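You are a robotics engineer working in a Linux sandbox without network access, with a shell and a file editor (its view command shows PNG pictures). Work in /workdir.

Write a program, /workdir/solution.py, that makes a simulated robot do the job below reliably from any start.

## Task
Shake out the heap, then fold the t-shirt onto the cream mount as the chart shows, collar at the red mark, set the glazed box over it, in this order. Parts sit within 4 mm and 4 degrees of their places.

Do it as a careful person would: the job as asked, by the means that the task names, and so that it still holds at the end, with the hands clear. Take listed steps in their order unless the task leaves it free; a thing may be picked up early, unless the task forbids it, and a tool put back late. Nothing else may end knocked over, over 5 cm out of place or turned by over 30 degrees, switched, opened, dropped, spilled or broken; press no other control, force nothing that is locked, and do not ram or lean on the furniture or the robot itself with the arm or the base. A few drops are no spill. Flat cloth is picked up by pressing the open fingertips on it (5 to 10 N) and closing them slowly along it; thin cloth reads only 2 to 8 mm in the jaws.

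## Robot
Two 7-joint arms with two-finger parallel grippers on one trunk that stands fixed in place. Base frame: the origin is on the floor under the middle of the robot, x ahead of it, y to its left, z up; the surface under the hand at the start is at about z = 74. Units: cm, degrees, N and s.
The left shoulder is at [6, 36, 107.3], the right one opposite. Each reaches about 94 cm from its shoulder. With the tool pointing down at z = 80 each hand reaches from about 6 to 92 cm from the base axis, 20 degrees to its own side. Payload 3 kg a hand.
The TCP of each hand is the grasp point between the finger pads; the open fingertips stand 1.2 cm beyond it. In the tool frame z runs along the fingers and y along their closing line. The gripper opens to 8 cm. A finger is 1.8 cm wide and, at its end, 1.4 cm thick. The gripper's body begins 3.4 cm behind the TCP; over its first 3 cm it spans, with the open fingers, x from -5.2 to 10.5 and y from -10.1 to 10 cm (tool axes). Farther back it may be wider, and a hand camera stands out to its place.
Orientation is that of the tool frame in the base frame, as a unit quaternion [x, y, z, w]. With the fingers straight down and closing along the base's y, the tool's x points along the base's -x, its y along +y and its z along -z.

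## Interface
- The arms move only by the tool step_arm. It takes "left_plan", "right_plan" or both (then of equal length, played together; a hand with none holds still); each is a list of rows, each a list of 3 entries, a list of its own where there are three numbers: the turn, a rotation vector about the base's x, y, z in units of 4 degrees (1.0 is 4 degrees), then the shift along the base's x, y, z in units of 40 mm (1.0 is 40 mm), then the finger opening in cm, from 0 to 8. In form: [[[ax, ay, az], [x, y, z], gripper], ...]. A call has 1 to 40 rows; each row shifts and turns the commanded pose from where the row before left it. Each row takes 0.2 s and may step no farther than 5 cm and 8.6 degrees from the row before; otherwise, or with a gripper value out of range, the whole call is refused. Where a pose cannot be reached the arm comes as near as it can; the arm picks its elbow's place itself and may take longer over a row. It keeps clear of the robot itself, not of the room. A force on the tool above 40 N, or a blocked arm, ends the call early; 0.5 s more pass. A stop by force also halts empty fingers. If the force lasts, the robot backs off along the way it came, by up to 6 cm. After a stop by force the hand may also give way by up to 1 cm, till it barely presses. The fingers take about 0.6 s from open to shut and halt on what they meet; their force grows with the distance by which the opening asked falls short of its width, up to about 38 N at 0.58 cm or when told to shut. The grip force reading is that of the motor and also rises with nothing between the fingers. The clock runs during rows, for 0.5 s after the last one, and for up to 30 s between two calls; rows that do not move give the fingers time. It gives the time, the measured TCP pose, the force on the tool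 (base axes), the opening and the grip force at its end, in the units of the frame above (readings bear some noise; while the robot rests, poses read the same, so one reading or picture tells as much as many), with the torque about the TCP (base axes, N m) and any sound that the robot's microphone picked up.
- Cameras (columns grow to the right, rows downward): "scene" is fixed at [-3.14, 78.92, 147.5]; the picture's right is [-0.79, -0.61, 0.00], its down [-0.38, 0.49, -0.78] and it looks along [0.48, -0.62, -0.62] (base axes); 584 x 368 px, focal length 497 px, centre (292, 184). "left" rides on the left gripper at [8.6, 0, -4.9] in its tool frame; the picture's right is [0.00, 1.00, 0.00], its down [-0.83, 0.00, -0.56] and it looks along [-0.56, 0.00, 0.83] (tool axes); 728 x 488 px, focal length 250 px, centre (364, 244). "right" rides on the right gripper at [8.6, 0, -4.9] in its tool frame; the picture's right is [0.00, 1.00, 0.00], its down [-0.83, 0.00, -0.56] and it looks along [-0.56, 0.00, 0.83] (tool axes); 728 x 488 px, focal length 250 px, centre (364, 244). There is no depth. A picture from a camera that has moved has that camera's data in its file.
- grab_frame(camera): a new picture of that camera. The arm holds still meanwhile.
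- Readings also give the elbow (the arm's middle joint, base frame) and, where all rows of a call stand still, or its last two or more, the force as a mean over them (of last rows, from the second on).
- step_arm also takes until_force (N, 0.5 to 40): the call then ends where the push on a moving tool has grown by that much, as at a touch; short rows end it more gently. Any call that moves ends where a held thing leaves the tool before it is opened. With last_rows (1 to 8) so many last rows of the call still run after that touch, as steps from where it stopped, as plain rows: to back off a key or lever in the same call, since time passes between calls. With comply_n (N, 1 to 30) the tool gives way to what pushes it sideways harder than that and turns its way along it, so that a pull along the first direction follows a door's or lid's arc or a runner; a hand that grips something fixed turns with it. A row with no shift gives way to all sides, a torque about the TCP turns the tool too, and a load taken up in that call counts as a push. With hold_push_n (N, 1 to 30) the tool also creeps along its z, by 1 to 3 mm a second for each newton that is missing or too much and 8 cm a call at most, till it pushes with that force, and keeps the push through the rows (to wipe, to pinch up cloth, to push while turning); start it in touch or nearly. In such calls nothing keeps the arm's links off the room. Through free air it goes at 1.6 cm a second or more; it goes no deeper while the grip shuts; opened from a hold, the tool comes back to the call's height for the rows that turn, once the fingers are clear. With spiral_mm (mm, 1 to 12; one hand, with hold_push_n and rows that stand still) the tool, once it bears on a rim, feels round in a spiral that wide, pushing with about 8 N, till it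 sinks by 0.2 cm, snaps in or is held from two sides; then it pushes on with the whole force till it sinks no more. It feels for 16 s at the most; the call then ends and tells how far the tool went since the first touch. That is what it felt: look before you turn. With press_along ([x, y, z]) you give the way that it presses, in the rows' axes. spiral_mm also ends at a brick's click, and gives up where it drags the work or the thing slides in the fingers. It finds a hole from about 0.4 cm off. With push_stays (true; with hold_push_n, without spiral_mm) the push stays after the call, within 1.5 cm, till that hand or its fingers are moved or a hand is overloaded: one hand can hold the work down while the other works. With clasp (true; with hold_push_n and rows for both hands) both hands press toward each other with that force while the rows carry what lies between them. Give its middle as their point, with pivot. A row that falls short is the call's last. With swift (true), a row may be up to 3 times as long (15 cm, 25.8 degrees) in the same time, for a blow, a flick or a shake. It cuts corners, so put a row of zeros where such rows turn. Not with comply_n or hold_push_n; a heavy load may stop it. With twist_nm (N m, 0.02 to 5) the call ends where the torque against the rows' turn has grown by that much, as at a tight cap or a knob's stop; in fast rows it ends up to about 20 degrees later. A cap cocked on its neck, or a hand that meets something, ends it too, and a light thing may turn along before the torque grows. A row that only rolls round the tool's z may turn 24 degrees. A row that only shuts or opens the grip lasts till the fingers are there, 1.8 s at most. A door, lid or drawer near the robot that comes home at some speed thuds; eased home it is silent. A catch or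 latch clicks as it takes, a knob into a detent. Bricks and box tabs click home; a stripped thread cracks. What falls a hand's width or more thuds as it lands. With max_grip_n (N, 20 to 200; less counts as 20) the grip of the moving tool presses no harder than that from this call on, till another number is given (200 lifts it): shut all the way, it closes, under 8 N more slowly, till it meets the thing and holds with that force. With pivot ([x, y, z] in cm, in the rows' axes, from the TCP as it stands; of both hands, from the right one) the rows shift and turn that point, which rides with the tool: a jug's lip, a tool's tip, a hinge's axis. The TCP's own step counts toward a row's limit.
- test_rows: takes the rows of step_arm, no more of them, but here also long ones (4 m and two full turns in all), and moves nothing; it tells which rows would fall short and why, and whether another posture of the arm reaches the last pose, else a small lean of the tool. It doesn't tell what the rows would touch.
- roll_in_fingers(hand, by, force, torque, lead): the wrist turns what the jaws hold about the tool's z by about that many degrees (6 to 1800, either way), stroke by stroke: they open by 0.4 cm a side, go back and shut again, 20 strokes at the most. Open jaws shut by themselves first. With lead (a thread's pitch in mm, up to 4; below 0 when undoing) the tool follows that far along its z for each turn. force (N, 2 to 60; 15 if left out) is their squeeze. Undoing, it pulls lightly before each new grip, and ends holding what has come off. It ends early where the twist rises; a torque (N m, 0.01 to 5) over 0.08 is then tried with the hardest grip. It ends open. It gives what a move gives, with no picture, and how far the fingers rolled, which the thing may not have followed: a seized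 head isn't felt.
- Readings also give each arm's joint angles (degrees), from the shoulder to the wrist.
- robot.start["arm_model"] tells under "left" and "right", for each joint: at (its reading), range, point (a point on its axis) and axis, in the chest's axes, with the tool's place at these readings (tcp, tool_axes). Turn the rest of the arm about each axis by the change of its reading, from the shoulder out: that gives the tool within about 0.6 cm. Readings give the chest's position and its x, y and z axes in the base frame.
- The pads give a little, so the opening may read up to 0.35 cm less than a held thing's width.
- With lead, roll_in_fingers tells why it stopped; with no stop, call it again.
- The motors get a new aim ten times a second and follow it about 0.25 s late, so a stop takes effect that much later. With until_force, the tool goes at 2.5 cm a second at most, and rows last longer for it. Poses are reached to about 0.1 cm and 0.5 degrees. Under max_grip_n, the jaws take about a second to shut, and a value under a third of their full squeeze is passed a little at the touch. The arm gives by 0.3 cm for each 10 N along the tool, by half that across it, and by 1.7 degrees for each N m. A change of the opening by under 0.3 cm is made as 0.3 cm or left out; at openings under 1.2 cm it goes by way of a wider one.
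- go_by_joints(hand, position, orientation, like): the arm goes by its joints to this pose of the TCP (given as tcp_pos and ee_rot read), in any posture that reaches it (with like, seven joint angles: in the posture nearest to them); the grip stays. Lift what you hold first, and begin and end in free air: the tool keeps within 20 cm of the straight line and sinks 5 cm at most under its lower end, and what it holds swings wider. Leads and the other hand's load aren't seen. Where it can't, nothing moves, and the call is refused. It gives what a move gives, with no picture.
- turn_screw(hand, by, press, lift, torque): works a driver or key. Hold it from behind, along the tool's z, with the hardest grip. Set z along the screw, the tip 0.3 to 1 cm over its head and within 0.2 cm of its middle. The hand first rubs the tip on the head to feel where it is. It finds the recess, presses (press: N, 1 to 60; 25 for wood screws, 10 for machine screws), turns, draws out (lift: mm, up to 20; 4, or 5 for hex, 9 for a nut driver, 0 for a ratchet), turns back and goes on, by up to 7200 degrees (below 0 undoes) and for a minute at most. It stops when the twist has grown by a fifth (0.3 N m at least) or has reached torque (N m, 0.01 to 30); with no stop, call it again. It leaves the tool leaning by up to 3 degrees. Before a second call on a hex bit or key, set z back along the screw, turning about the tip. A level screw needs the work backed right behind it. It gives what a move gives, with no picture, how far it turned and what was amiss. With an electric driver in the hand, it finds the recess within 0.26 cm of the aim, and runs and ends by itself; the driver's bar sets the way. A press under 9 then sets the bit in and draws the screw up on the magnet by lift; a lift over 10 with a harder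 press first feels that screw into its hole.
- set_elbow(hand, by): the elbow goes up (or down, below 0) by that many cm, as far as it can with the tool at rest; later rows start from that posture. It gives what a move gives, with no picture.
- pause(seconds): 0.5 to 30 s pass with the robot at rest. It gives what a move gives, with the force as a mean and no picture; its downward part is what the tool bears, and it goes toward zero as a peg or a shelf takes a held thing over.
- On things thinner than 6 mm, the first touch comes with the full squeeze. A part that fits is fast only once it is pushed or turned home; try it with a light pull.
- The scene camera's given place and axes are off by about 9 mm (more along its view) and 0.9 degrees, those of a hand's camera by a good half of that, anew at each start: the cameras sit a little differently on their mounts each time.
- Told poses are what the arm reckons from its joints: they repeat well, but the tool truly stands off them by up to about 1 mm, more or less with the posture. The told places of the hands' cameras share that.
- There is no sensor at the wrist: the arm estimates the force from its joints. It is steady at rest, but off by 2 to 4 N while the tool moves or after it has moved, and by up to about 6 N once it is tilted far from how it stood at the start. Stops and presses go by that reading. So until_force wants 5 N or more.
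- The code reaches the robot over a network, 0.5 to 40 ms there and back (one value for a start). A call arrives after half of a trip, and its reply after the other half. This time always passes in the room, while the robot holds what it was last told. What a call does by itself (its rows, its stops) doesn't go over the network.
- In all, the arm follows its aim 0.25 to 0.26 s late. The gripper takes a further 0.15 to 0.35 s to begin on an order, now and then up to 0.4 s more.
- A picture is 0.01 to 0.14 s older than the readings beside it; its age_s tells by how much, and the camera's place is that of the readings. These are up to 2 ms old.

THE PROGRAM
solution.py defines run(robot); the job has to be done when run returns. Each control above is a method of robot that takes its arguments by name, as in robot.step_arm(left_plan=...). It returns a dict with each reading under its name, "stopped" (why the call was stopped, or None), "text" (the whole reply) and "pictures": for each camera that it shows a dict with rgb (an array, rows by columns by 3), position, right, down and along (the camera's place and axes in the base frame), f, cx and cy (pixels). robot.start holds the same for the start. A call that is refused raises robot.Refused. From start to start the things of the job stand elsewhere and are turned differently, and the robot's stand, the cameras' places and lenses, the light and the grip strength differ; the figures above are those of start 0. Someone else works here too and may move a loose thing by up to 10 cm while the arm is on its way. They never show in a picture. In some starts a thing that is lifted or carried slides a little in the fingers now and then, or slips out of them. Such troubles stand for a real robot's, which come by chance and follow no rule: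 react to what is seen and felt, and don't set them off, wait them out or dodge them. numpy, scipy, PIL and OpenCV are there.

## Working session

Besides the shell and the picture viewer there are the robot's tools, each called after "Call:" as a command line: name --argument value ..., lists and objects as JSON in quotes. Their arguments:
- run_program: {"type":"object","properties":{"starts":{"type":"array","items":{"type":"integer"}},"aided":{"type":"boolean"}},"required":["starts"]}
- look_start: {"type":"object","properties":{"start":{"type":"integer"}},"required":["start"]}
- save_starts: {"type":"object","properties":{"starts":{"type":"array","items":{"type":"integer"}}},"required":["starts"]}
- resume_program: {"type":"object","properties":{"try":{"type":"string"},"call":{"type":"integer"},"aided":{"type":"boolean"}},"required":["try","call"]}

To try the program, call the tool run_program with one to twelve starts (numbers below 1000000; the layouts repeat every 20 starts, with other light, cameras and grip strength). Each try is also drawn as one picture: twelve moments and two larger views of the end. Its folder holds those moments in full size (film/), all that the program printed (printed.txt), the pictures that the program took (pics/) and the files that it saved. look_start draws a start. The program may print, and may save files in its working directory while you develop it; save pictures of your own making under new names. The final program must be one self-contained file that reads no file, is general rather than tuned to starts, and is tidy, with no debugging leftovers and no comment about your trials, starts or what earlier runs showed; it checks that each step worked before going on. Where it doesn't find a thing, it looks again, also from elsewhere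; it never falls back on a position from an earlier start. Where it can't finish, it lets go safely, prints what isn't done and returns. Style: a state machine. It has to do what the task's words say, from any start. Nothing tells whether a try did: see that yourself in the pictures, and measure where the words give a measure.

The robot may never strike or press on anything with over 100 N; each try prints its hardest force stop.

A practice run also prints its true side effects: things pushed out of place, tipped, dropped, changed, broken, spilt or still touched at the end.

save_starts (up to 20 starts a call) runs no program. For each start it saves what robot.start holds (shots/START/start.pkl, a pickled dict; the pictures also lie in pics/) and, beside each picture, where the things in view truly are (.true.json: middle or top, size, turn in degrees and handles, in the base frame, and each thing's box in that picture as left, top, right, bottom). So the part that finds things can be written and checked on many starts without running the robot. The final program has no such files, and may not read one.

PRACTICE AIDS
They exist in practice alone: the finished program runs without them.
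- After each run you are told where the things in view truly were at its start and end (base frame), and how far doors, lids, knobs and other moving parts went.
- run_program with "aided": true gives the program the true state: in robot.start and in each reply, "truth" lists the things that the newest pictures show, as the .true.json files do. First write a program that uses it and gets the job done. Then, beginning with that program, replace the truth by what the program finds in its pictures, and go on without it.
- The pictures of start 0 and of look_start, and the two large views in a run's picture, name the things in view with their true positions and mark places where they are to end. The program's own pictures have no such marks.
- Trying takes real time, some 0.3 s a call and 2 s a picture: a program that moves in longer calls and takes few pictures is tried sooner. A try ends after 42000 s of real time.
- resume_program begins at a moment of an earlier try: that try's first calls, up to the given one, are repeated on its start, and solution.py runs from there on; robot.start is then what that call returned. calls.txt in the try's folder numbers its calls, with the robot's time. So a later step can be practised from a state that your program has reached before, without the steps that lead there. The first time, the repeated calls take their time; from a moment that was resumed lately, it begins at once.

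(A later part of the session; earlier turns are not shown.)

```bash
cd /workdir; cat src/f_shirt.py
```

```text
    # ---- handling cloth

    def rest(self, hand):
        return {hand: pose((self.front + 22, self.middle + 44 * SIDE[hand]), TABLE + 30, 0)}

    def see_shirt(self, height=0.4):
        """The shirt's outline from above where it was left, else from other places along the table."""
        for y in (self.shirt_y, self.middle + 30, self.middle, self.mount.centre[1]):
            hand = "left" if y > self.middle + 12 else "right"
            view = self.look(hand, camera_over((self.front + 15, y), TABLE + 38), **self.rest(OTHER[hand]))
            shape = Shape(view, TABLE + height, self.far + 2)
            if shape.whole:
                self.shirt_y = y
                return shape
        raise Trouble("the shirt is not to be seen")

    def overreach(self, where):
        """By how much a hand in this pose would reach into the chart or the parked box."""
        x, y, z = (where[:3] + tool(*where[3:]).apply(GRIPPER_CORNERS)).T
        limit = self.far + 0.36 * (z - TABLE)
        limit = np.where(z < self.box.z + 0.8, np.minimum(limit, self.box.centre[0] - BOX_SIZE[1] / 2), limit)
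        return np.where(y < self.mount.centre[1] - 4, x + 1.0 - limit, -np.inf).max()

    def approach(self, bites):
        """Queues the way to above the bites; two hands come in from their own sides."""
        arms, hovers = self.arms, {hand: bite.pose(lift=6) for hand, bite in bites.items()}
        opening = max(bite.opening for bite in bites.values())
        if len(bites) == 1:
            (hand, hover), = hovers.items()
            return self.travel({hand: moved(hover, z=6), **self.rest(OTHER[hand])}, opening).line(hovers)
        apart = max(0.0, 13 - (hovers["left"] - hovers["right"])[1] / 2)
        arms.line({hand: within_reach(hand, moved(p, y=apart * SIDE[hand], z=2)) for hand, p in hovers.items()}, opening, 4.9, 8.5)
        return arms.line(hovers, step=4, turn=8)

    def choose(self, options, then=None):
        """The first set of bites that the hands can reach, together with the move that is to follow."""
        options = [bites for bites in options if all(self.overreach(bite.pose(lift=-0.6)) < 0 for bite in bites.values())]
        self.untwist()
        if any(len(bites) == 2 for bites in options):
            self.spread_elbows()
        for bites in options:
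            self.approach(bites).line({hand: bite.pose(lift=-0.6) for hand, bite in bites.items()})
            if then:
                then()
            if self.arms.reachable():
                return bites
        raise Trouble("the hands can't get at the cloth")

    def pinch(self, bites, shape=None):
        """Presses the fingers on the cloth and shuts them slowly; with a shape, first checks that it still lies so."""
        arms, hands = self.arms, list(bites)
        self.approach(bites)
        if shape:
            arms.still(hands).play()
            if not all(shape.matches(self.view(hand), bite.spot) for hand, bite in bites.items()):
                raise Trouble("the shirt is no longer where it was seen")
        arms.line({hand: bite.pose(lift=1.5) for hand, bite in bites.items()}, step=3.5)
        arms.line({hand: bite.pose() for hand, bite in bites.items()}).play()
        arms.still(hands, rows=3)
        for gap in np.linspace(arms.gap[hands[0]], 0, 7)[1:]:
            arms.still(hands, gap)
        try:
            arms.still(hands).send(hold_push_n=7)
        except Trouble:  # a stop by force halts the fingers
            arms.shift(hands, z=0.2).still(hands, gap=0).send()
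        self.check_hold(hands)

    def check_hold(self, hands):
        if any(self.arms.read(hand, "finger_gap") < 0.08 for hand in hands):
            raise Trouble("the cloth is not between the fingers")

    def leave(self, hands, wipe=(0, 0)):
        """Queues rows that open the fingers a little, wipe the pinched edge flat, and take the hands up and apart."""
        arms, apart = self.arms, 9 * (len(hands) - 1)
        arms.still(hands, gap=2.6).shift(hands, step=1.3, x=wipe[0], y=wipe[1]).shift(hands, step=1.5, z=3)
        return arms.line({hand: within_reach(hand, moved(arms.pose[hand], y=apart * SIDE[hand], z=8)) for hand in hands}, step=4.9)

    def let_go(self, hands, wipe=(0, 0)):
        self.check_hold(hands)
        self.leave(hands, wipe).send()

    def shake(self, hands):
        self.arms.still(hands)
        for way in (5, -10, 10, -5):
            self.arms.row({hand: moved(self.arms.pose[hand], z=way) for hand in hands})
        self.arms.still(hands).play()
        self.check_hold(hands)

    def loose_bites(self, hand, tip, pointing):
        """Ways to pinch up a tip of the cloth, with what each costs in turning away from the best one."""
        spot = tip - 3.2 * heading(pointing)
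        spot[0] = np.clip(spot[0], self.front + 2, self.far - 5.5)
        on_mount = (np.abs(self.mount.local(spot)) < np.array(MOUNT_SIZE) / 2 + 4).all()
        for yaw in (0, 45, 90, 135):
            outward = wrap(90 - yaw * SIDE[hand], 180, pointing)
            bite = Bite(spot, outward, -yaw * SIDE[hand], opening=4.5, floor=MOUNT_TOP if on_mount else TABLE)
            yield abs(outward - pointing) + 0.4 * yaw, bite

    def pair_at(self, x, z, span, yaw=0.0, lean=0.0):
        """Both hands side by side over the middle of the work place; lean takes the wrists away from the robot."""
        pitch, roll = lean * heading(yaw)
        return {hand: pose((x, self.middle + side * span / 2), z, -side * yaw, pitch, -side * roll) for hand, side in SIDE.items()}

    def hang_pair(self, x, z, stretch, yaw, lean):
        """Queues the way up to where the cloth hangs between the hands; returns the distance between them."""
        arms = self.arms
        span = norm((arms.pose["left"] - arms.pose["right"])[:2]) + stretch
        arms.shift(HANDS, step=3.5, x=max(0.0, 31 - min(p[0] for p in arms.pose.values())), z=6)
        arms.line(self.pair_at(x, z, span, yaw, lean))
        return span

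    # ---- spreading the shirt

    def sort_out(self):
        """Looks at the shirt and picks the move that brings it nearer to lying flat and face down."""
        self.shape = shape = self.see_shirt(0.6 if self.lifts else 1.5)
        self.folds = {}
        if self.tail is None:
            return self.shake_out
        if self.hem_tries and self.lies_flat(shape):
            return self.fold_sides
        self.hem = shape.hem()
        if self.hem and self.hem_tries < 2:
            return self.lay_by_hem
        tip, _ = shape.corner(self.tail)
        return self.spread if self.spreads < 3 and norm(shape.outline - tip).max() > 28.5 else self.shake_out

    def lies_flat(self, shape):
        frame, short, misfit = fit_shirt(shape, {})
        sleeves = shape.extent(frame, 1, 15, 34)
        return (max(misfit) < 1.0 and abs(short) < 3.5 and abs(frame.yaw) < 12 and shape.star < 2
                and min(-sleeves[0], sleeves[1]) > SHIRT_HALF_WIDTH + 1.2)

    def shake_out(self):
        """Lifts the shirt by a tip, shakes it and trails it along the table, so that its lowest corner comes out."""
        arms, shape = self.arms, self.shape
        ways = (90, 135, 180, 225, 270) if self.tail is None else [self.tail]
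        tip, pointing = max((shape.corner(way) for way in ways), key=lambda corner: norm(corner[0] - shape.centre))
        hand = "left" if tip[1] > self.middle else "right"
        options = sorted(self.loose_bites(hand, tip, pointing), key=lambda option: option[0])
        self.pinch(self.choose({hand: bite} for _, bite in options))
        side, x = SIDE[hand], self.front + 17
        self.lifts, self.spreads, self.hem_tries, self.tail = self.lifts + 1, 0, 0, 90 * side
        arms.line({hand: moved(arms.pose[hand], x=0.3 * (x - arms.pose[hand][0]), z=12)}, step=4)
        arms.line({hand: pose((x, self.middle + 22 * side), TABLE + 45, -60 * side, 15)})
        self.shake([hand])
        self.shirt_y = self.middle
        arms.shift([hand], z=-4).line({hand: pose((x, self.middle - 18 * side), TABLE + 2.5, -90 * side)}, step=5.5).play()
        self.let_go([hand])
        return self.sort_out

    def spread(self):
        """Hangs the shirt from its last lowest corner and the one farthest from that; in the end these are the sleeves."""
        arms, shape = self.arms, self.shape
        tip = shape.corner(self.tail)
        other = shape.outline[norm(shape.outline - tip[0]).argmax()]
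        right, left = sorted([tip, shape.corner(angle_of(other - tip[0]), other)], key=lambda corner: corner[0][1])
        options = sorted(product(self.loose_bites("left", *left), self.loose_bites("right", *right)), key=lambda o: o[0][0] + o[1][0])
        self.spreads += 1

        def hang():
            return self.hang_pair(self.front + 16, TABLE + 37, 1.2, 0, 10)

        self.pinch(self.choose(({"left": a, "right": b} for (_, a), (_, b) in options), hang))
        self.lifts, self.hem_tries, self.tail, span = self.lifts + 1, 0, 180, hang()
        self.shake(HANDS)
        arms.line(self.pair_at(self.front + 2, TABLE + 28, span, lean=25)).still(HANDS)
        arms.line(self.pair_at(self.far - 6.5, TABLE + 2.5, span, lean=5), step=4.5).play()
        self.let_go(HANDS)
        return self.sort_out

    def hem_bites(self, depth):
        corners, outward = self.hem
        corners = sorted((tip for tip, _ in corners), key=lambda tip: -tip[1])
        for hand, tip, other in zip(HANDS, corners, corners[::-1]):
            along = wrap(angle_of(tip - other), near=outward)
            spot = tip - depth * heading(outward) - 1.5 * heading(along)
            spot[0] = max(spot[0], self.front + 1)
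            yield hand, Bite(spot, outward, -90 * SIDE[hand], opening=depth + 1.2)

    def lay_by_hem(self):
        """Hangs the shirt from its hem, shakes it and lays it toward the robot."""
        arms, far, yaw = self.arms, self.far + 1, 90
        self.hem_tries += 1

        def hang():
            return self.hang_pair(far - 5, TABLE + 39, 0.7, yaw, 20)

        self.pinch(self.choose((dict(self.hem_bites(depth)) for depth in (2.5, 4)), hang))
        self.lifts, self.tail, span = self.lifts + 1, 0, hang()
        near = np.clip(self.far - 34, self.front + 1.5, self.front + 6)
        self.shake(HANDS)
        arms.line(self.pair_at(far, TABLE + 34, span, yaw, 12), step=4).still(HANDS)
        arms.line(self.pair_at(near + 10, TABLE + 10.5, span, yaw), step=4.5).play()
        if any(star_area(self.view(hand), self.far) > 2.5 for hand in HANDS):
            return self.flip_hem
        arms.line(self.pair_at(near, TABLE + 1.9, span, yaw), step=3.5).play()
        self.let_go(HANDS, wipe=(-self.WIPE, 0))
        return self.sort_out

    def flip_hem(self):
        """The shirt came down face up: carries one corner of the hem over the other, so that the hands swap corners."""
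        arms = self.arms
        width = norm((arms.pose["left"] - arms.pose["right"])[:2])
        pivot = np.array([self.front + 7, self.middle + 9])

        def round_pivot(angle, slack=0.0):
            y, z = (width - slack) * heading(angle)
            return {"left": pose(pivot + (4 * (1 - angle / 180), y), TABLE + 2.2 + z, -90,
                                 np.interp(angle, [90, 180], [0, 25]), np.interp(angle, [45, 120], [-20, 0]))}

        arms.line({"right": pose(pivot, TABLE + 1.9, 90), **round_pivot(30, 0.5)}, step=4.5).play()
        arms.still(["right"], gap=2.6).line({"right": moved(arms.pose["right"], y=-3, z=5)}, step=3)
        arms.line({"right": moved(arms.pose["right"], x=6, y=-16, z=7)}).line(self.rest("right"), step=10)
        for angle in range(45, 181, 15):
            arms.row(round_pivot(angle, np.interp(angle, [45, 90, 150, 180], [1, 4, 1, -4])))
        arms.play()
        carried = arms.pose["left"][:2]
        self.let_go(["left"])
        self.shape = shape = self.see_shirt(0.6)
        corners = [shape.corner(135, pivot, 9), shape.corner(235, carried, 6)]
        if abs(norm(corners[0][0] - corners[1][0]) - 2 * SHIRT_HALF_WIDTH + 1) > 4.5:
            raise Trouble("the hem did not turn over")
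        self.hem, self.hem_tries = (corners, angle_of(corners[0][0] - corners[1][0]) + 90), 0
        return self.lay_by_hem

    # ---- folding

    def fold_over(self, crease, inward, landing, lean=0.0):
        """Queues arcs that carry the pinched cloth over a crease to its mirror image, ending at the landing height."""
        starts = self.arms.pose
        radii = {hand: (crease - start[:2]) @ heading(inward) for hand, start in starts.items()}
        rows = max(8, math.ceil(1.1 * max(radii.values())))
        for share in np.arange(1, rows + 1) / rows:
            cos, sin = heading(180 * share)
            self.arms.row({hand: starts[hand] + [*(radius * max(2 * share, 1 - cos) * heading(inward)),
                                                 0.8 * radius * sin + (landing - starts[hand][2]) * min(1, 3 * share),
                                                 0, 0, SIDE[hand] * lean * max(0.0, 2 * share - 1)]
                           for hand, radius in radii.items()})
        return self.arms

    def fold_sides(self):
        """Folds one side in with its sleeve: one hand takes it at the hem, the other at the sleeve's tip."""
        shape = self.see_shirt()
        frame, short, misfit = fit_shirt(shape, self.folds)
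        self.note("sides", shape, frame, short, misfit)
        if max(misfit[:2]) > 2.5:
            raise Trouble("the shirt does not lie as it should")
        if len(self.folds) == 2:
            self.shape, self.frame = shape, frame
            return self.fold_hem
        side = -1 if self.folds else 1
        outward, half = frame.yaw + 90 * side, FOLDED_SIZE[1] / 2
        v = max(short + 1.6, self.front + 1.4 - frame.world((0, side * 10))[0])
        edge = side * shape.extent(frame, 1, v - 0.5, v + 2.5)[side > 0]
        corner = frame.world((v, side * (edge - 2.3)))
        sleeve = frame.local(shape.corner(outward + 10 * side)[0])
        sleeve = frame.world((min(sleeve[0], 26), sleeve[1] - side * 3))
        own = "left" if side > 0 else "right"

        def fold():
            dragged = 1.65  # the shutting fingers draw the whole shirt along
            return self.fold_over(frame.world((0, side * (half + dragged))), outward + 180, TABLE + 2.1 + 0.3 * len(self.folds))

        options = ({far: Bite(sleeve, outward, 0, lean, 3.6), OTHER[far]: Bite(corner, outward, 0, opening=3.6)}
                   for far, lean in product((own, OTHER[own]), (12, 19, 5)))
        wipe = -self.WIPE * heading(outward)
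        self.pinch(self.choose(options, lambda: fold() and self.leave(HANDS, wipe)), shape)
        fold().play()
        self.let_go(HANDS, wipe)
        self.folds[side] = half
        return self.fold_sides

    def fold_hem(self):
        """Folds the hem up to the collar; the hands lean back as they land, to stay clear of the chart."""
        arms, shape, frame = self.arms, self.shape, self.frame
        low, high = shape.extent(frame, 1, 2, 6)
        inward, dragged = heading(frame.yaw), 1.8

        def bites(gap, lean):
            for hand, side in SIDE.items():
                across = (low + high) / 2 + side * gap / 2
                v = max(shape.extent(frame, 0, across - 1, across + 1)[0] + 2.6, self.front + 1.5 - frame.world((0, across))[0])
                yield hand, Bite(frame.world((v, across)), frame.yaw + 180, -90 * side, -lean, layers=3)

        def fold():
            return self.fold_over(frame.world((SHIRT_LENGTH - FOLDED_SIZE[0] + 0.2 - dragged, 0)), frame.yaw, TABLE + 3.2, 18)

        def wipe():
            return inward * np.clip(-max(map(self.overreach, arms.pose.values())), 0, self.WIPE)

        gap = np.clip(high - low - 3, 11, 12.5)
        options = (dict(bites(gap + wider, lean)) for wider, lean in ((0, 8), (0.7, 5), (0, 13), (1.2, 9)))
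        self.pinch(self.choose(options, lambda: fold() and self.leave(HANDS, wipe())), shape)
        fold().play()
        self.let_go(HANDS, wipe())
        return self.turn_over

    def turn_over(self):
        """Lifts the folded shirt by its fold, turns it round and lays it face up on the mount."""
        arms, depth = self.arms, 3.2
        shape = self.see_shirt(0.9)
        packet, excess = fit_packet(shape, self.frame.yaw, TABLE)
        self.note("packet", shape, packet, excess)
        if np.abs(np.subtract(packet.size, FOLDED_SIZE)).max() > 6:
            raise Trouble("the shirt is not folded neatly")
        reach = packet.size[0] / 2 - depth
        bite = Bite(packet.world((-reach, 0)), packet.yaw + 180, -90, opening=5.2, layers=8)
        self.pinch(self.choose([{"left": bite}]), shape)
        mount, hang = replace(self.mount, yaw=wrap(self.mount.yaw, 180)), packet.size[0] - depth + 1.2
        start = arms.pose["left"]
        for angle in range(10, 91, 10):
            cos, sin = heading(angle)
            arms.row({"left": moved(start, *(0.6 * hang * (1 - cos) * heading(packet.yaw)), (hang + 3) * sin)})
        arms.line({"left": pose(mount.centre + (2, -20), MOUNT_TOP + hang + 5, 0)}, step=5, turn=10)
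        arms.line({"left": pose(mount.world((hang - reach + 2, 0)), MOUNT_TOP + hang + 3, mount.yaw + 90)}, step=4, turn=10)
        arms.still(["left"], rows=2).play()
        self.shirt_y = mount.centre[1]
        self.note("hanging")
        for share in np.linspace(0, 1, 13):
            z = MOUNT_TOP + 2.6 + (hang - 1.5) * (1 - share ** 1.3)
            arms.row({"left": pose(mount.world(((hang + 2) * (1 - share) - reach, 0)), z, mount.yaw + 90)})
        arms.play()
        self.let_go(["left"], wipe=-self.WIPE * heading(mount.yaw))
        return self.centre_shirt

    def centre_shirt(self):
        """Checks the folded shirt on the mount, and slides it under the fingertips till it lies square in the middle."""
        arms = self.arms
        self.mount, view = self.find("left", find_mount, self.mount.centre, 31, "mount")
        mount = replace(self.mount, yaw=wrap(self.mount.yaw, 180))
        shape = Shape(view, MOUNT_TOP + 0.7, mount.centre[0] + 15)
        packet, excess = fit_packet(shape, mount.yaw, MOUNT_TOP)
        self.note("on mount", shape, packet, excess, mount.local(packet.centre))
        if norm(packet.centre - mount.centre) < 0.3 and abs(packet.yaw - mount.yaw) < 2.5 or self.nudges >= 2:
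            return self.fetch_box
        self.nudges += 1
        self.travel({"left": pose(packet.centre, MOUNT_TOP + 3.6, packet.yaw)}, gap=8).play()
        arms.still(["left"], rows=5).line({"left": pose(mount.centre, arms.pose["left"][2], mount.yaw)}, step=0.3, turn=1.5)
        arms.still(["left"]).send(hold_push_n=5)
        arms.shift(["left"], step=2, z=4).play()
        return self.centre_shirt
```

```bash
cd /workdir; cat src/c_cloth.py src/g_box.py
```

```text
# ---------------------------------------------------------------- the shirt in pictures

SHIRT_LENGTH = 33.0
SHIRT_HALF_WIDTH = 12.3
SHIRT_TOP = ((0, 32.0), (4.2, 33.0), (12.3, 29.0))  # neck, collar and shoulder: across from the middle, up from the hem
FOLDED_SIZE = (18.0, 15.0)


def cloth_masks(view, z):
    """The shirt, the star on its front and the bare wood, on the fine grid, and the cells that the picture covers."""
    colours, inside = view.sample(at(FINE.points, z))
    red, green, blue = np.moveaxis(np.log(colours), -1, 0)
    yellow = 2 * green - red - blue
    wood = inside & (red - blue > 0.3) & (yellow < 0.33)
    cloth = inside & (yellow > np.median(yellow[wood]) + 0.22) & (red - blue > 0.7)
    cloth = cv2.morphologyEx(cloth.astype(np.uint8), cv2.MORPH_OPEN, np.ones((3, 3), np.uint8))
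    beside = cv2.morphologyEx(cloth, cv2.MORPH_CLOSE, np.ones((31, 31), np.uint8)) > 0
    star = inside & beside & (blue - red > 0.28) & (colours[..., 2] > 45)
    return cv2.morphologyEx(cloth | star, cv2.MORPH_CLOSE, np.ones((3, 3), np.uint8)) > 0, star, wood, inside


def star_area(view, far):
    return (cloth_masks(view, TABLE + 1)[1] & (FINE.points[..., 0] < far)).sum() * FINE.cell ** 2


class Shape:
    """The shirt as it is seen from above, in front of a given x."""

    def __init__(self, view, z, far):
        cloth, star, _, inside = cloth_masks(view, z)
        self.z, self.mask = z, binary_fill_holes(largest(cloth & (FINE.points[..., 0] < far)))
        self.area, self.star = (self.mask.sum() * FINE.cell ** 2, (star & self.mask).sum() * FINE.cell ** 2)
        self.whole = self.area > 60 and inside[binary_dilation(self.mask, iterations=3)].all()
        if self.area > 0:
            self.points, self.outline = FINE.points[self.mask], FINE.outline(self.mask)
            self.centre = self.points.mean(axis=0)

    def corner(self, direction, near=None, radius=4.0):
        """The outline's farthest point in a direction, and the way in which the cloth points there."""
        points = self.outline if near is None else self.outline[norm(self.outline - near) < radius]
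        if not len(points):
            raise Trouble("a corner of the shirt is not where it was laid")
        reach = points @ heading(direction)
        tip = points[reach.argmax()]
        tip = points[(reach > reach.max() - 0.25) & (norm(points - tip) < 2)].mean(axis=0)
        return tip, angle_of(tip - self.points[norm(self.points - tip) < 5].mean(axis=0))

    def matches(self, view, point):
        """Whether a close view shows the cloth round a point as this shape has it."""
        cloth, _, wood, _ = cloth_masks(view, self.z)
        near = (cloth | wood) & (norm(FINE.points - point) < 5)
        return (cloth != self.mask)[near].sum() <= 0.2 * near.sum()

    def hem(self):
        """The two corners of a straight edge as long as the hem, with square sides, and its outward direction."""
        ring = self.outline
        bends = cv2.approxPolyDP(ring.astype(np.float32), 0.45, True)[:, 0]
        bends = [int(norm(ring - bend).argmin()) for bend in bends]
        best_error, best = 1.0, None
        for first, last in permutations(bends, 2):
            a, b = ring[first], ring[last]
            width = norm(b - a)
            if abs(width - 2 * SHIRT_HALF_WIDTH) > 3.2:
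                continue
            frame = Rect((a + b) / 2, angle_of(b - a), (width, 0), TABLE)
            local = frame.local(np.roll(ring, -first, axis=0))
            inward = np.sign(frame.local(self.centre)[1])
            edge, rest = np.split(local * [1, inward], [(last - first) % len(ring)])
            sides = [part[:np.argmax(norm(part - part[0]) > 5.5) + 1] for part in (rest, rest[::-1])]
            slants = [angle_of((side[-1] - side[len(side) // 4]) * [sign, 1]) - 90 for side, sign in zip(sides, (1, -1))]
            error = max(np.abs(edge[:, 1]).max() / 1.6, np.abs(slants).max() / 30, abs(sum(slants)) / 42)
            error += abs(width - 2 * SHIRT_HALF_WIDTH) / 12
            if error < best_error:
                best_error, best = error, (a, b, frame.yaw - 90 * inward)
        if not best:
            return None
        a, b, outward = best
        diagonals = [outward + wrap(angle_of(p - q) - outward) / 2 for p, q in ((a, b), (b, a))]
        return [(self.corner(d, p)[0], d) for p, d in zip((a, b), diagonals)], outward

    def distance(self, points):
        """How far points lie outside the outline; below zero inside."""
        if not hasattr(self, "field"):
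            self.field = FINE.cell * (distance_transform_edt(~self.mask) - distance_transform_edt(self.mask))
        return map_coordinates(self.field, ((points - FINE.origin) / FINE.cell).T, order=1, mode="nearest")

    def extent(self, frame, axis, low, high):
        """The least and the greatest place of the cloth along one of the frame's axes, within a band of the other."""
        local = frame.local(self.points)
        band = local[(local[:, 1 - axis] >= low) & (local[:, 1 - axis] <= high), axis]
        return (band.min(), band.max()) if len(band) else (np.nan, np.nan)


def fit_shirt(shape, folds, yaw=0.0):
    """Fits the shirt's outline, without the sleeves and with the sides folded as given (side: distance).

    Returns its frame (origin at the middle of the hem, first axis toward the collar), by how much
    the hem falls short, and the misfit of the top, of the sides and of the hem.
    """
    halves = {side: folds.get(side, SHIRT_HALF_WIDTH) for side in (1, -1)}
    across = np.arange(1.0 - min(halves[-1], 11), min(halves[1], 11) - 0.9, 0.5)
    top = np.column_stack([np.interp(np.abs(across), *zip(*SHIRT_TOP)), across])
    hem = np.column_stack([np.zeros_like(across), across])
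    sides = np.array([(v, side * half) for side, half in halves.items() for v in np.arange(4, 28 if side in folds else 15, 0.5)])
    weights = np.where(np.abs(sides[:, 1]) < SHIRT_HALF_WIDTH, 0.4, 1.0)

    def parts(p):
        frame = Rect(p[:2], p[2], (0, 0), TABLE)
        return [shape.distance(frame.world(points)) for points in (top, sides, hem + [p[3], 0])]

    def errors(p):
        on_top, on_sides, on_hem = parts(p)
        return np.concatenate([on_top, weights * on_sides, 0.4 * on_hem, [0.1 * p[3]]])

    p = [*(shape.centre - 16.5 * heading(yaw) - (halves[1] - halves[-1]) * 0.65 * heading(yaw + 90)), yaw, 0.0]
    for scale in (2.0, 0.5):
        p = least_squares(errors, p, loss="soft_l1", f_scale=scale, x_scale=[1, 1, 4, 1]).x
    return Rect(p[:2], p[2], (0, 0), TABLE), p[3], [np.percentile(np.abs(part), 85) for part in parts(p)]


def fit_packet(shape, yaw, z):
    """The rectangle that a folded shirt fills, and by how much the cloth sticks out of it."""
    rect = Rect(shape.centre, yaw, (0, 0), z)
    for _ in range(3):
        half = np.ptp(rect.local(shape.points), axis=0) / 2
        along, across = np.linspace(-0.7, 0.6, 14) * half[0], np.linspace(-0.7, 0.7, 14) * half[1]
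        sides = np.array([shape.extent(rect, 1, v - 0.3, v + 0.3) for v in along])
        ends = np.array([shape.extent(rect, 0, u - 0.3, u + 0.3) for u in across])
        low = np.array([np.nanmedian(ends[:, 0]), np.nanmedian(sides[:, 0])])
        high = np.array([np.nanpercentile(ends[:, 1], 75), np.nanmedian(sides[:, 1])])
        slope = theilslopes(np.nan_to_num(sides.mean(axis=1)), along)[0]
        rect = Rect(rect.world((low + high) / 2), rect.yaw + math.degrees(slope), tuple(high - low), z)
    return rect, (np.abs(rect.local(shape.outline)) - np.array(rect.size) / 2).max()

    # ---- the box

    def grip_wall(self, hand, box, facing, pitch=0.0):
        """Takes the rim in the middle of the wall that faces this way; returns the box as last seen."""
        arms = self.arms

        def grip(seen, lift, lean):
            normal = wrap(seen.yaw, 90, facing)
            depth = np.abs(seen.axes @ heading(normal)) @ seen.size / 2 - BOX_WALL / 2
            return pose(seen.centre + depth * heading(normal), seen.z + grip_height(pitch) + lift, normal - 90, lean)

        box = fit_rect(self.look(hand, grip(box, 5, 28), gap=4), box, sides=2)
        if not box:
            raise Trouble("the box is no longer where it was seen")
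        arms.line({hand: grip(box, 3, pitch)}).still([hand]).play()
        arms.line({hand: grip(box, 0, pitch)}, step=0.7).still([hand]).still([hand], gap=0).play()
        if abs(arms.read(hand, "finger_gap") - BOX_WALL) > 0.4:
            raise Trouble("the rim is not between the fingers")
        return box

    def slide_box(self, hand, box, route):
        """Slides the gripped box through (centre, turn from its first yaw) waypoints, tipped a little so it can't jam."""
        start, arm = self.arms.pose[hand], self.arms.pose[hand][:2] - box.centre
        here, tip = np.append(box.centre, 0.0), np.array([0, 0, 0.75, 0, 0, 2.0])
        self.arms.line({hand: start + tip}, step=0.4)
        for centre, turn in route:
            there = np.append(centre, turn)
            rows = math.ceil(max(norm((there - here)[:2]) / 2.5, abs(there[2] - here[2]) / 7, 0.5))
            for x, y, angle in np.linspace(here, there, rows + 1)[1:]:
                xy = [x, y] + norm(arm) * heading(angle_of(arm) + angle)
                self.arms.row({hand: pose(xy, start[2], start[3] + angle, start[4]) + tip})
            here = there
        self.arms.still([hand]).line({hand: self.arms.pose[hand] - 0.85 * tip}, step=0.4).play()
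        if self.arms.read(hand, "finger_gap") < 0.6:
            raise Trouble("the box slipped from the fingers")
        self.box = replace(box, centre=here[:2], yaw=box.yaw + here[2])

    def leave_box(self, hand):
        self.arms.still([hand], gap=3.5).shift([hand], z=5, step=2.5).play()

    def park_box(self):
        """Slides the box into the far right corner, long wall to the robot: that frees the table for the shirt."""
        corner = np.array([self.back - BOX_SIZE[1] / 2 - 2, self.bay[1]])
        box, view = self.find("right", find_box, self.box.centre, 38, "box")
        self.box, askew = box, wrap(90 - box.yaw, 180)
        if box.centre[0] > corner[0] - 2.5 and box.centre[1] < corner[1] + 5:
            view = self.look("right", camera_over((self.front + 22, self.middle - 5), TABLE + 42, pitch=10))
            self.far = free_depth(view, self.front, self.right + 3, self.middle + 28)
            return self.sort_out
        if box.centre[0] > self.bay[0] + 4 or (norm(box.centre - self.bay) < 3 and abs(askew) < 10):
            box = self.grip_wall("right", box, 180)
            askew = wrap(askew, 90)
            self.slide_box("right", box, [((box.centre[0], corner[1]), askew), (corner, askew)])
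        else:
            facing = wrap(box.yaw, 90, 100)
            box = self.grip_wall("right", box, facing)
            turn = wrap(askew, 180, 135 - facing)
            clear, square = (box.centre[0], min(box.centre[1], self.bay[1] + 3)), max(0, 90 - facing)
            route = [(clear, 0), (clear, square), (self.bay, square), (self.bay, turn)]
            self.slide_box("right", box, route + [(corner, turn)] if facing + turn > 135 else route)
        self.leave_box("right")
        return self.park_box

    def fetch_box(self):
        """Slides the box out of its corner to where the left hand can take its long wall."""
        self.untwist()
        box = self.box = self.find("right", find_box, self.box.centre, 38, "box")[0]
        if box.centre[0] > self.front + 26 and box.centre[1] < self.bay[1] + 12:
            facing = wrap(box.yaw, 90, 180 if box.centre[0] > self.bay[0] + 4 else 110)
            box = self.grip_wall("right", box, facing)
            turn = 90 - facing
            route = [(self.bay, 0), (self.bay, turn), (self.bay + [-11, 3], turn), (self.bay + [-12, 14], turn)]
            self.slide_box("right", box, route)
            self.leave_box("right")
        return self.set_box

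    def tilted(self, foot, z, yaw, angle):
        """The left hand's pose when the box stands on its right lower edge, whose middle is at foot."""
        rim = [0, BOX_SIZE[1] - BOX_WALL / 2, BOX_HEIGHT + grip_height(CARRY_PITCH)]
        offset = (about(UP, yaw) * about([1, 0, 0], angle)).apply(rim)
        return {"left": pose(foot + offset[:2], z + offset[2], yaw, CARRY_PITCH, angle)}

    def set_box(self):
        """The rim gives too little hold to carry the box level: it is tipped up, carried hanging and tipped down."""
        arms, steep = self.arms, 70
        self.travel({"right": pose((self.front + 20, self.right - 18), TABLE + 32, 20)}).play()
        mount = self.mount = self.find("left", find_mount, self.mount.centre, 31, "mount")[0]
        self.box, _ = self.find("left", find_box, self.box.centre, 38, "box")
        box = self.grip_wall("left", self.box, wrap(self.box.yaw, 180) + 90, CARRY_PITCH)
        yaw = wrap(mount.yaw, 180)
        across = heading(yaw + 90)
        beside = mount.centre - 27 * across - 3 * heading(yaw)
        self.slide_box("left", box, [(beside, wrap(yaw - box.yaw, 180))])
        foot, seat = beside - across * BOX_SIZE[1] / 2, mount.centre - across * BOX_SIZE[1] / 2
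        for angle in (1.5, 4, 8, *range(13, steep, 6), steep):
            arms.row(self.tilted(foot, TABLE - 0.15 * min(1, angle / 8), yaw, angle))
        arms.play()
        arms.line(self.tilted(foot, BACK_TOP + 1, yaw, steep), step=0.7)
        arms.line(self.tilted(seat + 0.3 * across, BACK_TOP + 1, yaw, steep), step=2.0).play()
        for angle in (*range(steep, 10, -4), 8, 6):
            height, inward = np.interp(angle, [25, 58, steep], [-0.2, 0, 0.7]), np.interp(angle, [10, 30], [0, 0.3])
            arms.row(self.tilted(seat + inward * across, BACK_TOP + height, yaw, angle))
        arms.play()
        self.seat_box(seat, yaw)
        return self.check_box

    def seat_box(self, seat, yaw):
        """Stirs the slightly tipped box in a shrinking spiral, so that it drops round the mount, and lowers it."""
        arms = self.arms
        for share in np.linspace(0, 1, 20):
            arms.row(self.tilted(seat + (0.5 - 0.35 * share) * heading(-90 + 855 * share), BACK_TOP - 0.2, yaw, 6))
        for angle in (6, 4.5, 3, 2, 1, 0.4, 0.4):
            arms.row(self.tilted(seat, BACK_TOP - 0.2 * angle / 6, yaw, angle))
        arms.play()
        self.leave_box("left")
        self.box = Rect(seat + heading(yaw + 90) * BOX_SIZE[1] / 2, yaw, BOX_SIZE, BACK_TOP + BOX_HEIGHT)

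    def check_box(self):
        views = [self.look("left", camera_over(self.box.centre + offset, self.box.z + 24)) for offset in ((-4, 8), (4, 0), (-4, -8))]
        self.box, heights = rim_heights(views, self.box)
        print("   seated?", self.box.centre.round(2), round(self.box.yaw, 2), heights.round(2))
        return None
```

```bash
cd /workdir; cat src/b_see.py; cat dev/mk.sh dev/mflat.py
```

```text
# ---------------------------------------------------------------- pictures

class View:
    """A hand camera's picture. Its fix is the camera's offset and turn from where it is told to be."""

    def __init__(self, picture, fix):
        self.picture = picture
        self.rgb = cv2.GaussianBlur(picture["rgb"].astype(np.float32), (0, 0), 0.8) + 4.0
        self.f, self.middle = picture["f"], np.array([picture["cx"], picture["cy"]]) - 0.5
        self.correct(fix)

    def correct(self, fix):
        told = np.array([self.picture[k] for k in ("right", "down", "along")]).T
        self.position = self.picture["position"] + told @ fix[:3]
        self.axes = told @ Rot.from_rotvec(fix[3:], degrees=True).as_matrix()

    def project(self, points):
        local = (points - self.position) @ self.axes
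        return self.f * local[..., :2] / np.maximum(local[..., 2:], 1e-3) + self.middle

    def ground(self, pixels, z):
        rays = at((pixels - self.middle) / self.f, 1.0) @ self.axes.T
        return (self.position + rays * ((z - self.position[2]) / rays[..., 2])[..., None])[..., :2]

    def sample(self, points):
        """Colours seen at a 2-d array of points, and whether each is in the picture."""
        pixels = self.project(points).astype(np.float32)
        inside = ((pixels > 1) & (pixels < np.array(self.rgb.shape[1::-1]) - 2)).all(axis=-1)
        return cv2.remap(self.rgb, pixels, None, cv2.INTER_LINEAR, borderMode=cv2.BORDER_REPLICATE), inside


class Grid:
    """A map of the table seen from above: rows run along x, columns along y."""

    def __init__(self, cell):
        self.cell, self.origin = cell, np.array([5.0, -45.0])
        self.points = self.world(np.moveaxis(np.indices((int(95 / cell), int(155 / cell))), 0, -1))

    def world(self, cells):
        return self.origin + self.cell * np.asarray(cells, float)

    def outline(self, mask):
        contour = max(cv2.findContours(mask.astype(np.uint8), cv2.RETR_EXTERNAL, cv2.CHAIN_APPROX_NONE)[0], key=len)
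        return self.world(contour[:, 0, ::-1])


COARSE, FINE = Grid(0.5), Grid(0.2)


def search_rect(view, size, z, bands):
    """The level rectangle that best matches bands of (from, to, weight), measured outward from its edge."""
    colours, inside = view.sample(at(COARSE.points, z))
    blue = np.log(colours[..., 2])
    blue = np.where(inside, blue, np.median(blue[inside])).astype(np.float32)
    reach = int((norm(np.array(size)) / 2 + 4) / COARSE.cell)
    offsets = (np.moveaxis(np.indices((2 * reach + 1,) * 2), 0, -1) - reach) * COARSE.cell
    best_score, best = -np.inf, None
    for yaw in range(-90, 90, 4):
        rect = Rect(np.zeros(2), yaw, size, z)
        outward = np.abs(rect.local(offsets)) - np.array(size) / 2
        halves = []
        for axis in (0, 1):
            masks = [(outward[..., axis] >= a) & (outward[..., axis] < b) & (outward[..., 1 - axis] < 0) for a, b, _ in bands]
            kernel = sum(weight * mask / mask.sum() for mask, (_, _, weight) in zip(masks, bands))
            halves.append(cv2.filter2D(blue, -1, kernel.astype(np.float32)))
        score = np.minimum(*halves) + 0.3 * np.maximum(*halves)
        cell = np.unravel_index(score.argmax(), score.shape)
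        if score[cell] > best_score:
            best_score, best = score[cell], replace(rect, centre=COARSE.world(cell))
    return best


def edge_points(view, rect, reach, count=24):
    """Where bright turns dark across the rectangle's border: pixels, with the outward normal of their side."""
    spots, normals = rect.border(count)
    steps = np.arange(-reach - 0.25, reach + 0.25, 0.03)
    colours, inside = view.sample(at(rect.world(spots[:, None] + steps[:, None] * normals[:, None]), rect.z))
    blue = colours[..., 2]
    fall = blue[:, :-12] - blue[:, 12:]
    peak, rows = fall.argmax(axis=1), np.arange(len(spots))
    near = np.abs(np.arange(fall.shape[1]) - peak[:, None]) < 12
    weights = np.maximum(fall - 0.6 * fall[rows, peak][:, None], 1e-6) * near
    offsets = (weights * steps[6:-6]).sum(axis=1) / weights.sum(axis=1)
    good = inside.all(axis=1) & (fall[rows, peak] > 0.1 * blue[rows, peak])
    return view.project(at(rect.world(spots + offsets[:, None] * normals), rect.z))[good], normals[good]


def edge_errors(view, rect, pixels, normals):
    local = rect.local(view.ground(pixels, rect.z))
    return (local * normals).sum(axis=1) - np.abs(normals) @ np.array(rect.size) / 2


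def fit_rect(view, rect, sides=3):
    """The rectangle moved onto its edges in the picture; None where fewer of its sides show."""
    for reach in (1.2, 0.6, 0.4):
        pixels, normals = edge_points(view, rect, reach)
        if len(pixels) < 14:
            return None

        def errors(p):
            return np.append(edge_errors(view, replace(rect, centre=p[:2], yaw=p[2]), pixels, normals) - p[3], p[3])

        fit = least_squares(errors, [*rect.centre, rect.yaw, 0.0], loss="cauchy", f_scale=0.12)
        rect = replace(rect, centre=fit.x[:2], yaw=fit.x[2])
    close = normals[np.abs(fit.fun[:-1]) < 0.2]
    shown = np.array([(close @ n > 0.5).sum() >= 8 for n in ([1, 0], [0, 1], [-1, 0], [0, -1])])
    return rect if shown.sum() >= sides and shown[::2].any() and shown[1::2].any() and abs(fit.x[3]) < 0.7 else None


def find_mount(view):
    return fit_rect(view, search_rect(view, MOUNT_SIZE, MOUNT_TOP, [(-2, 0, 0.5), (0, 1.5, -1), (2.2, 3.5, 0.5)]))


def find_box(view, foot=TABLE):
    return fit_rect(view, search_rect(view, BOX_SIZE, foot + BOX_HEIGHT, [(-2.6, -1.6, -0.5), (-1.2, 0, 1), (0.4, 1.5, -0.5)]))


def fit_camera(views, rect, finder):
    """The camera's fix, and the rectangle, that make several views of it agree; None if they don't."""
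    p = np.array([*np.zeros(6), *rect.centre, rect.yaw, 0.0])

    def errors(p, scale):
        fitted, parts = replace(rect, centre=p[6:8], yaw=p[8]), []
        for view in views:
            view.correct(p[:6])
        for view, edge in edges:
            parts.append(edge_errors(view, fitted, *edge) - p[9] * (view.position[2] - rect.z) / 30)
        parts = np.concatenate(parts)
        return np.concatenate([np.sign(parts) * scale * np.sqrt(np.log1p((parts / scale) ** 2)), 0.1 * p[:6], p[9:]])

    for scales in ((1.0, 0.2), (0.2, 0.05)):
        found = [(view, fit_rect(view, rect, sides=4) or finder(view)) for view in views]
        edges = [(view, edge_points(view, replace(r, yaw=wrap(r.yaw, 180, rect.yaw)), 0.4)) for view, r in found if r]
        if len(edges) < 3:
            return None
        for scale in scales:
            p = least_squares(errors, p, args=(scale,)).x
        misfit, rect = np.median(np.abs(errors(p, 1.0))), replace(rect, centre=p[6:8], yaw=p[8])
    return (p[:6], rect) if misfit < 0.06 and np.abs(p[:6]).max() < 2.8 else None


def rim_heights(views, box):
    """The heights of the rim's four corners, from views taken from different places."""
    edges = [edge_points(view, box, 0.9) for view in views]

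    def errors(p):
        rect, parts = replace(box, centre=p[:2], yaw=p[2]), []
        for view, (pixels, normals) in zip(views, edges):
            z = p[3] + rect.local(view.ground(pixels, p[3])) @ p[4:6]
            parts.append(edge_errors(view, replace(rect, z=z), pixels, normals) - p[6])
        return np.concatenate(parts)

    p = least_squares(errors, [*box.centre, box.yaw, box.z, 0, 0, 0], loss="cauchy", f_scale=0.08).x
    corners = np.array([[1, 1], [1, -1], [-1, 1], [-1, -1]]) * np.array(box.size) / 2
    return replace(box, centre=p[:2], yaw=p[2]), p[3] + corners @ p[4:6]


def wood_mask(view):
    """The bare table top on the coarse grid; cloth lying on it counts too."""
    colours, inside = view.sample(at(COARSE.points, TABLE))
    warmth = np.log(colours[..., 0] / colours[..., 2])
    below = inside & (norm(COARSE.points - view.position[:2]) < 26)
    wood = np.median(warmth[below & (warmth > 0.35) & (warmth < 0.85)])
    mask = (inside & (warmth > wood - 0.13) & (colours[..., 1] > 30)).astype(np.uint8)
    return cv2.morphologyEx(mask, cv2.MORPH_OPEN, np.ones((3, 3), np.uint8)) > 0


def largest(mask):
    count, labels, stats, _ = cv2.connectedComponentsWithStats(mask.astype(np.uint8), connectivity=4)
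    return labels == 1 + stats[1:, cv2.CC_STAT_AREA].argmax() if count > 1 else mask


def table_edges(views):
    """The x of the table's front edge, the y of its right end and the x of its back edge."""
    top = largest(sum(wood_mask(view).astype(int) for view in views) >= 2)
    xs, ys = COARSE.points[:, 0, 0], COARSE.points[0, :, 1]
    front = np.median(xs[top.argmax(axis=0)][top.sum(axis=0) > 20])
    right = np.median(ys[top.argmax(axis=1)][top.sum(axis=1) > 20])
    corner = (ys > right + 2) & (ys < right + 16)
    return front, right, np.percentile(xs[::-1][top[::-1].argmax(axis=0)][corner], 70)


def free_depth(view, front, y_low, y_high):
    """The x at which the first thing stands behind the free strip of table between two y."""
    xs, ys = COARSE.points[:, 0, 0], COARSE.points[0, :, 1]
    taken = ~wood_mask(view)[:, (ys > y_low) & (ys < y_high)]
    taken[xs < front + 28] = False
    return np.percentile(xs[taken.argmax(axis=0)], 20) - COARSE.cell / 2
#!/bin/bash
cd /workdir; cat src/*.py dev/hooks.py dev/$1 > solution.py; python3 -m pyflakes solution.py 2>/dev/null; python3 -c "import ast;ast.parse(open('solution.py').read())"; date
"""mflat.py START ANGLE FACE : the mock from a flat shirt"""
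import sys; sys.path.insert(0,'/workdir/dev')
from mock import *
import os
def flat(angle, face):
    def f(uv, m):
        p = np.c_[uv[:,1]-16.5, uv[:,0]*face] @ np.array([[math.cos(angle), math.sin(angle)], [-math.sin(angle), math.cos(angle)]])
        return np.c_[p + [m[0]-3.5, m[1]-33 if os.environ['FLAT']=='1' else max(0,m[1]-65)], np.full(len(uv), 74.1)]
    return f
os.environ.setdefault('FLAT','1')
for a in sys.argv[1:]:
    s,ang,face=a.split(','); play(int(s), flat(math.radians(float(ang)), int(face)))
```

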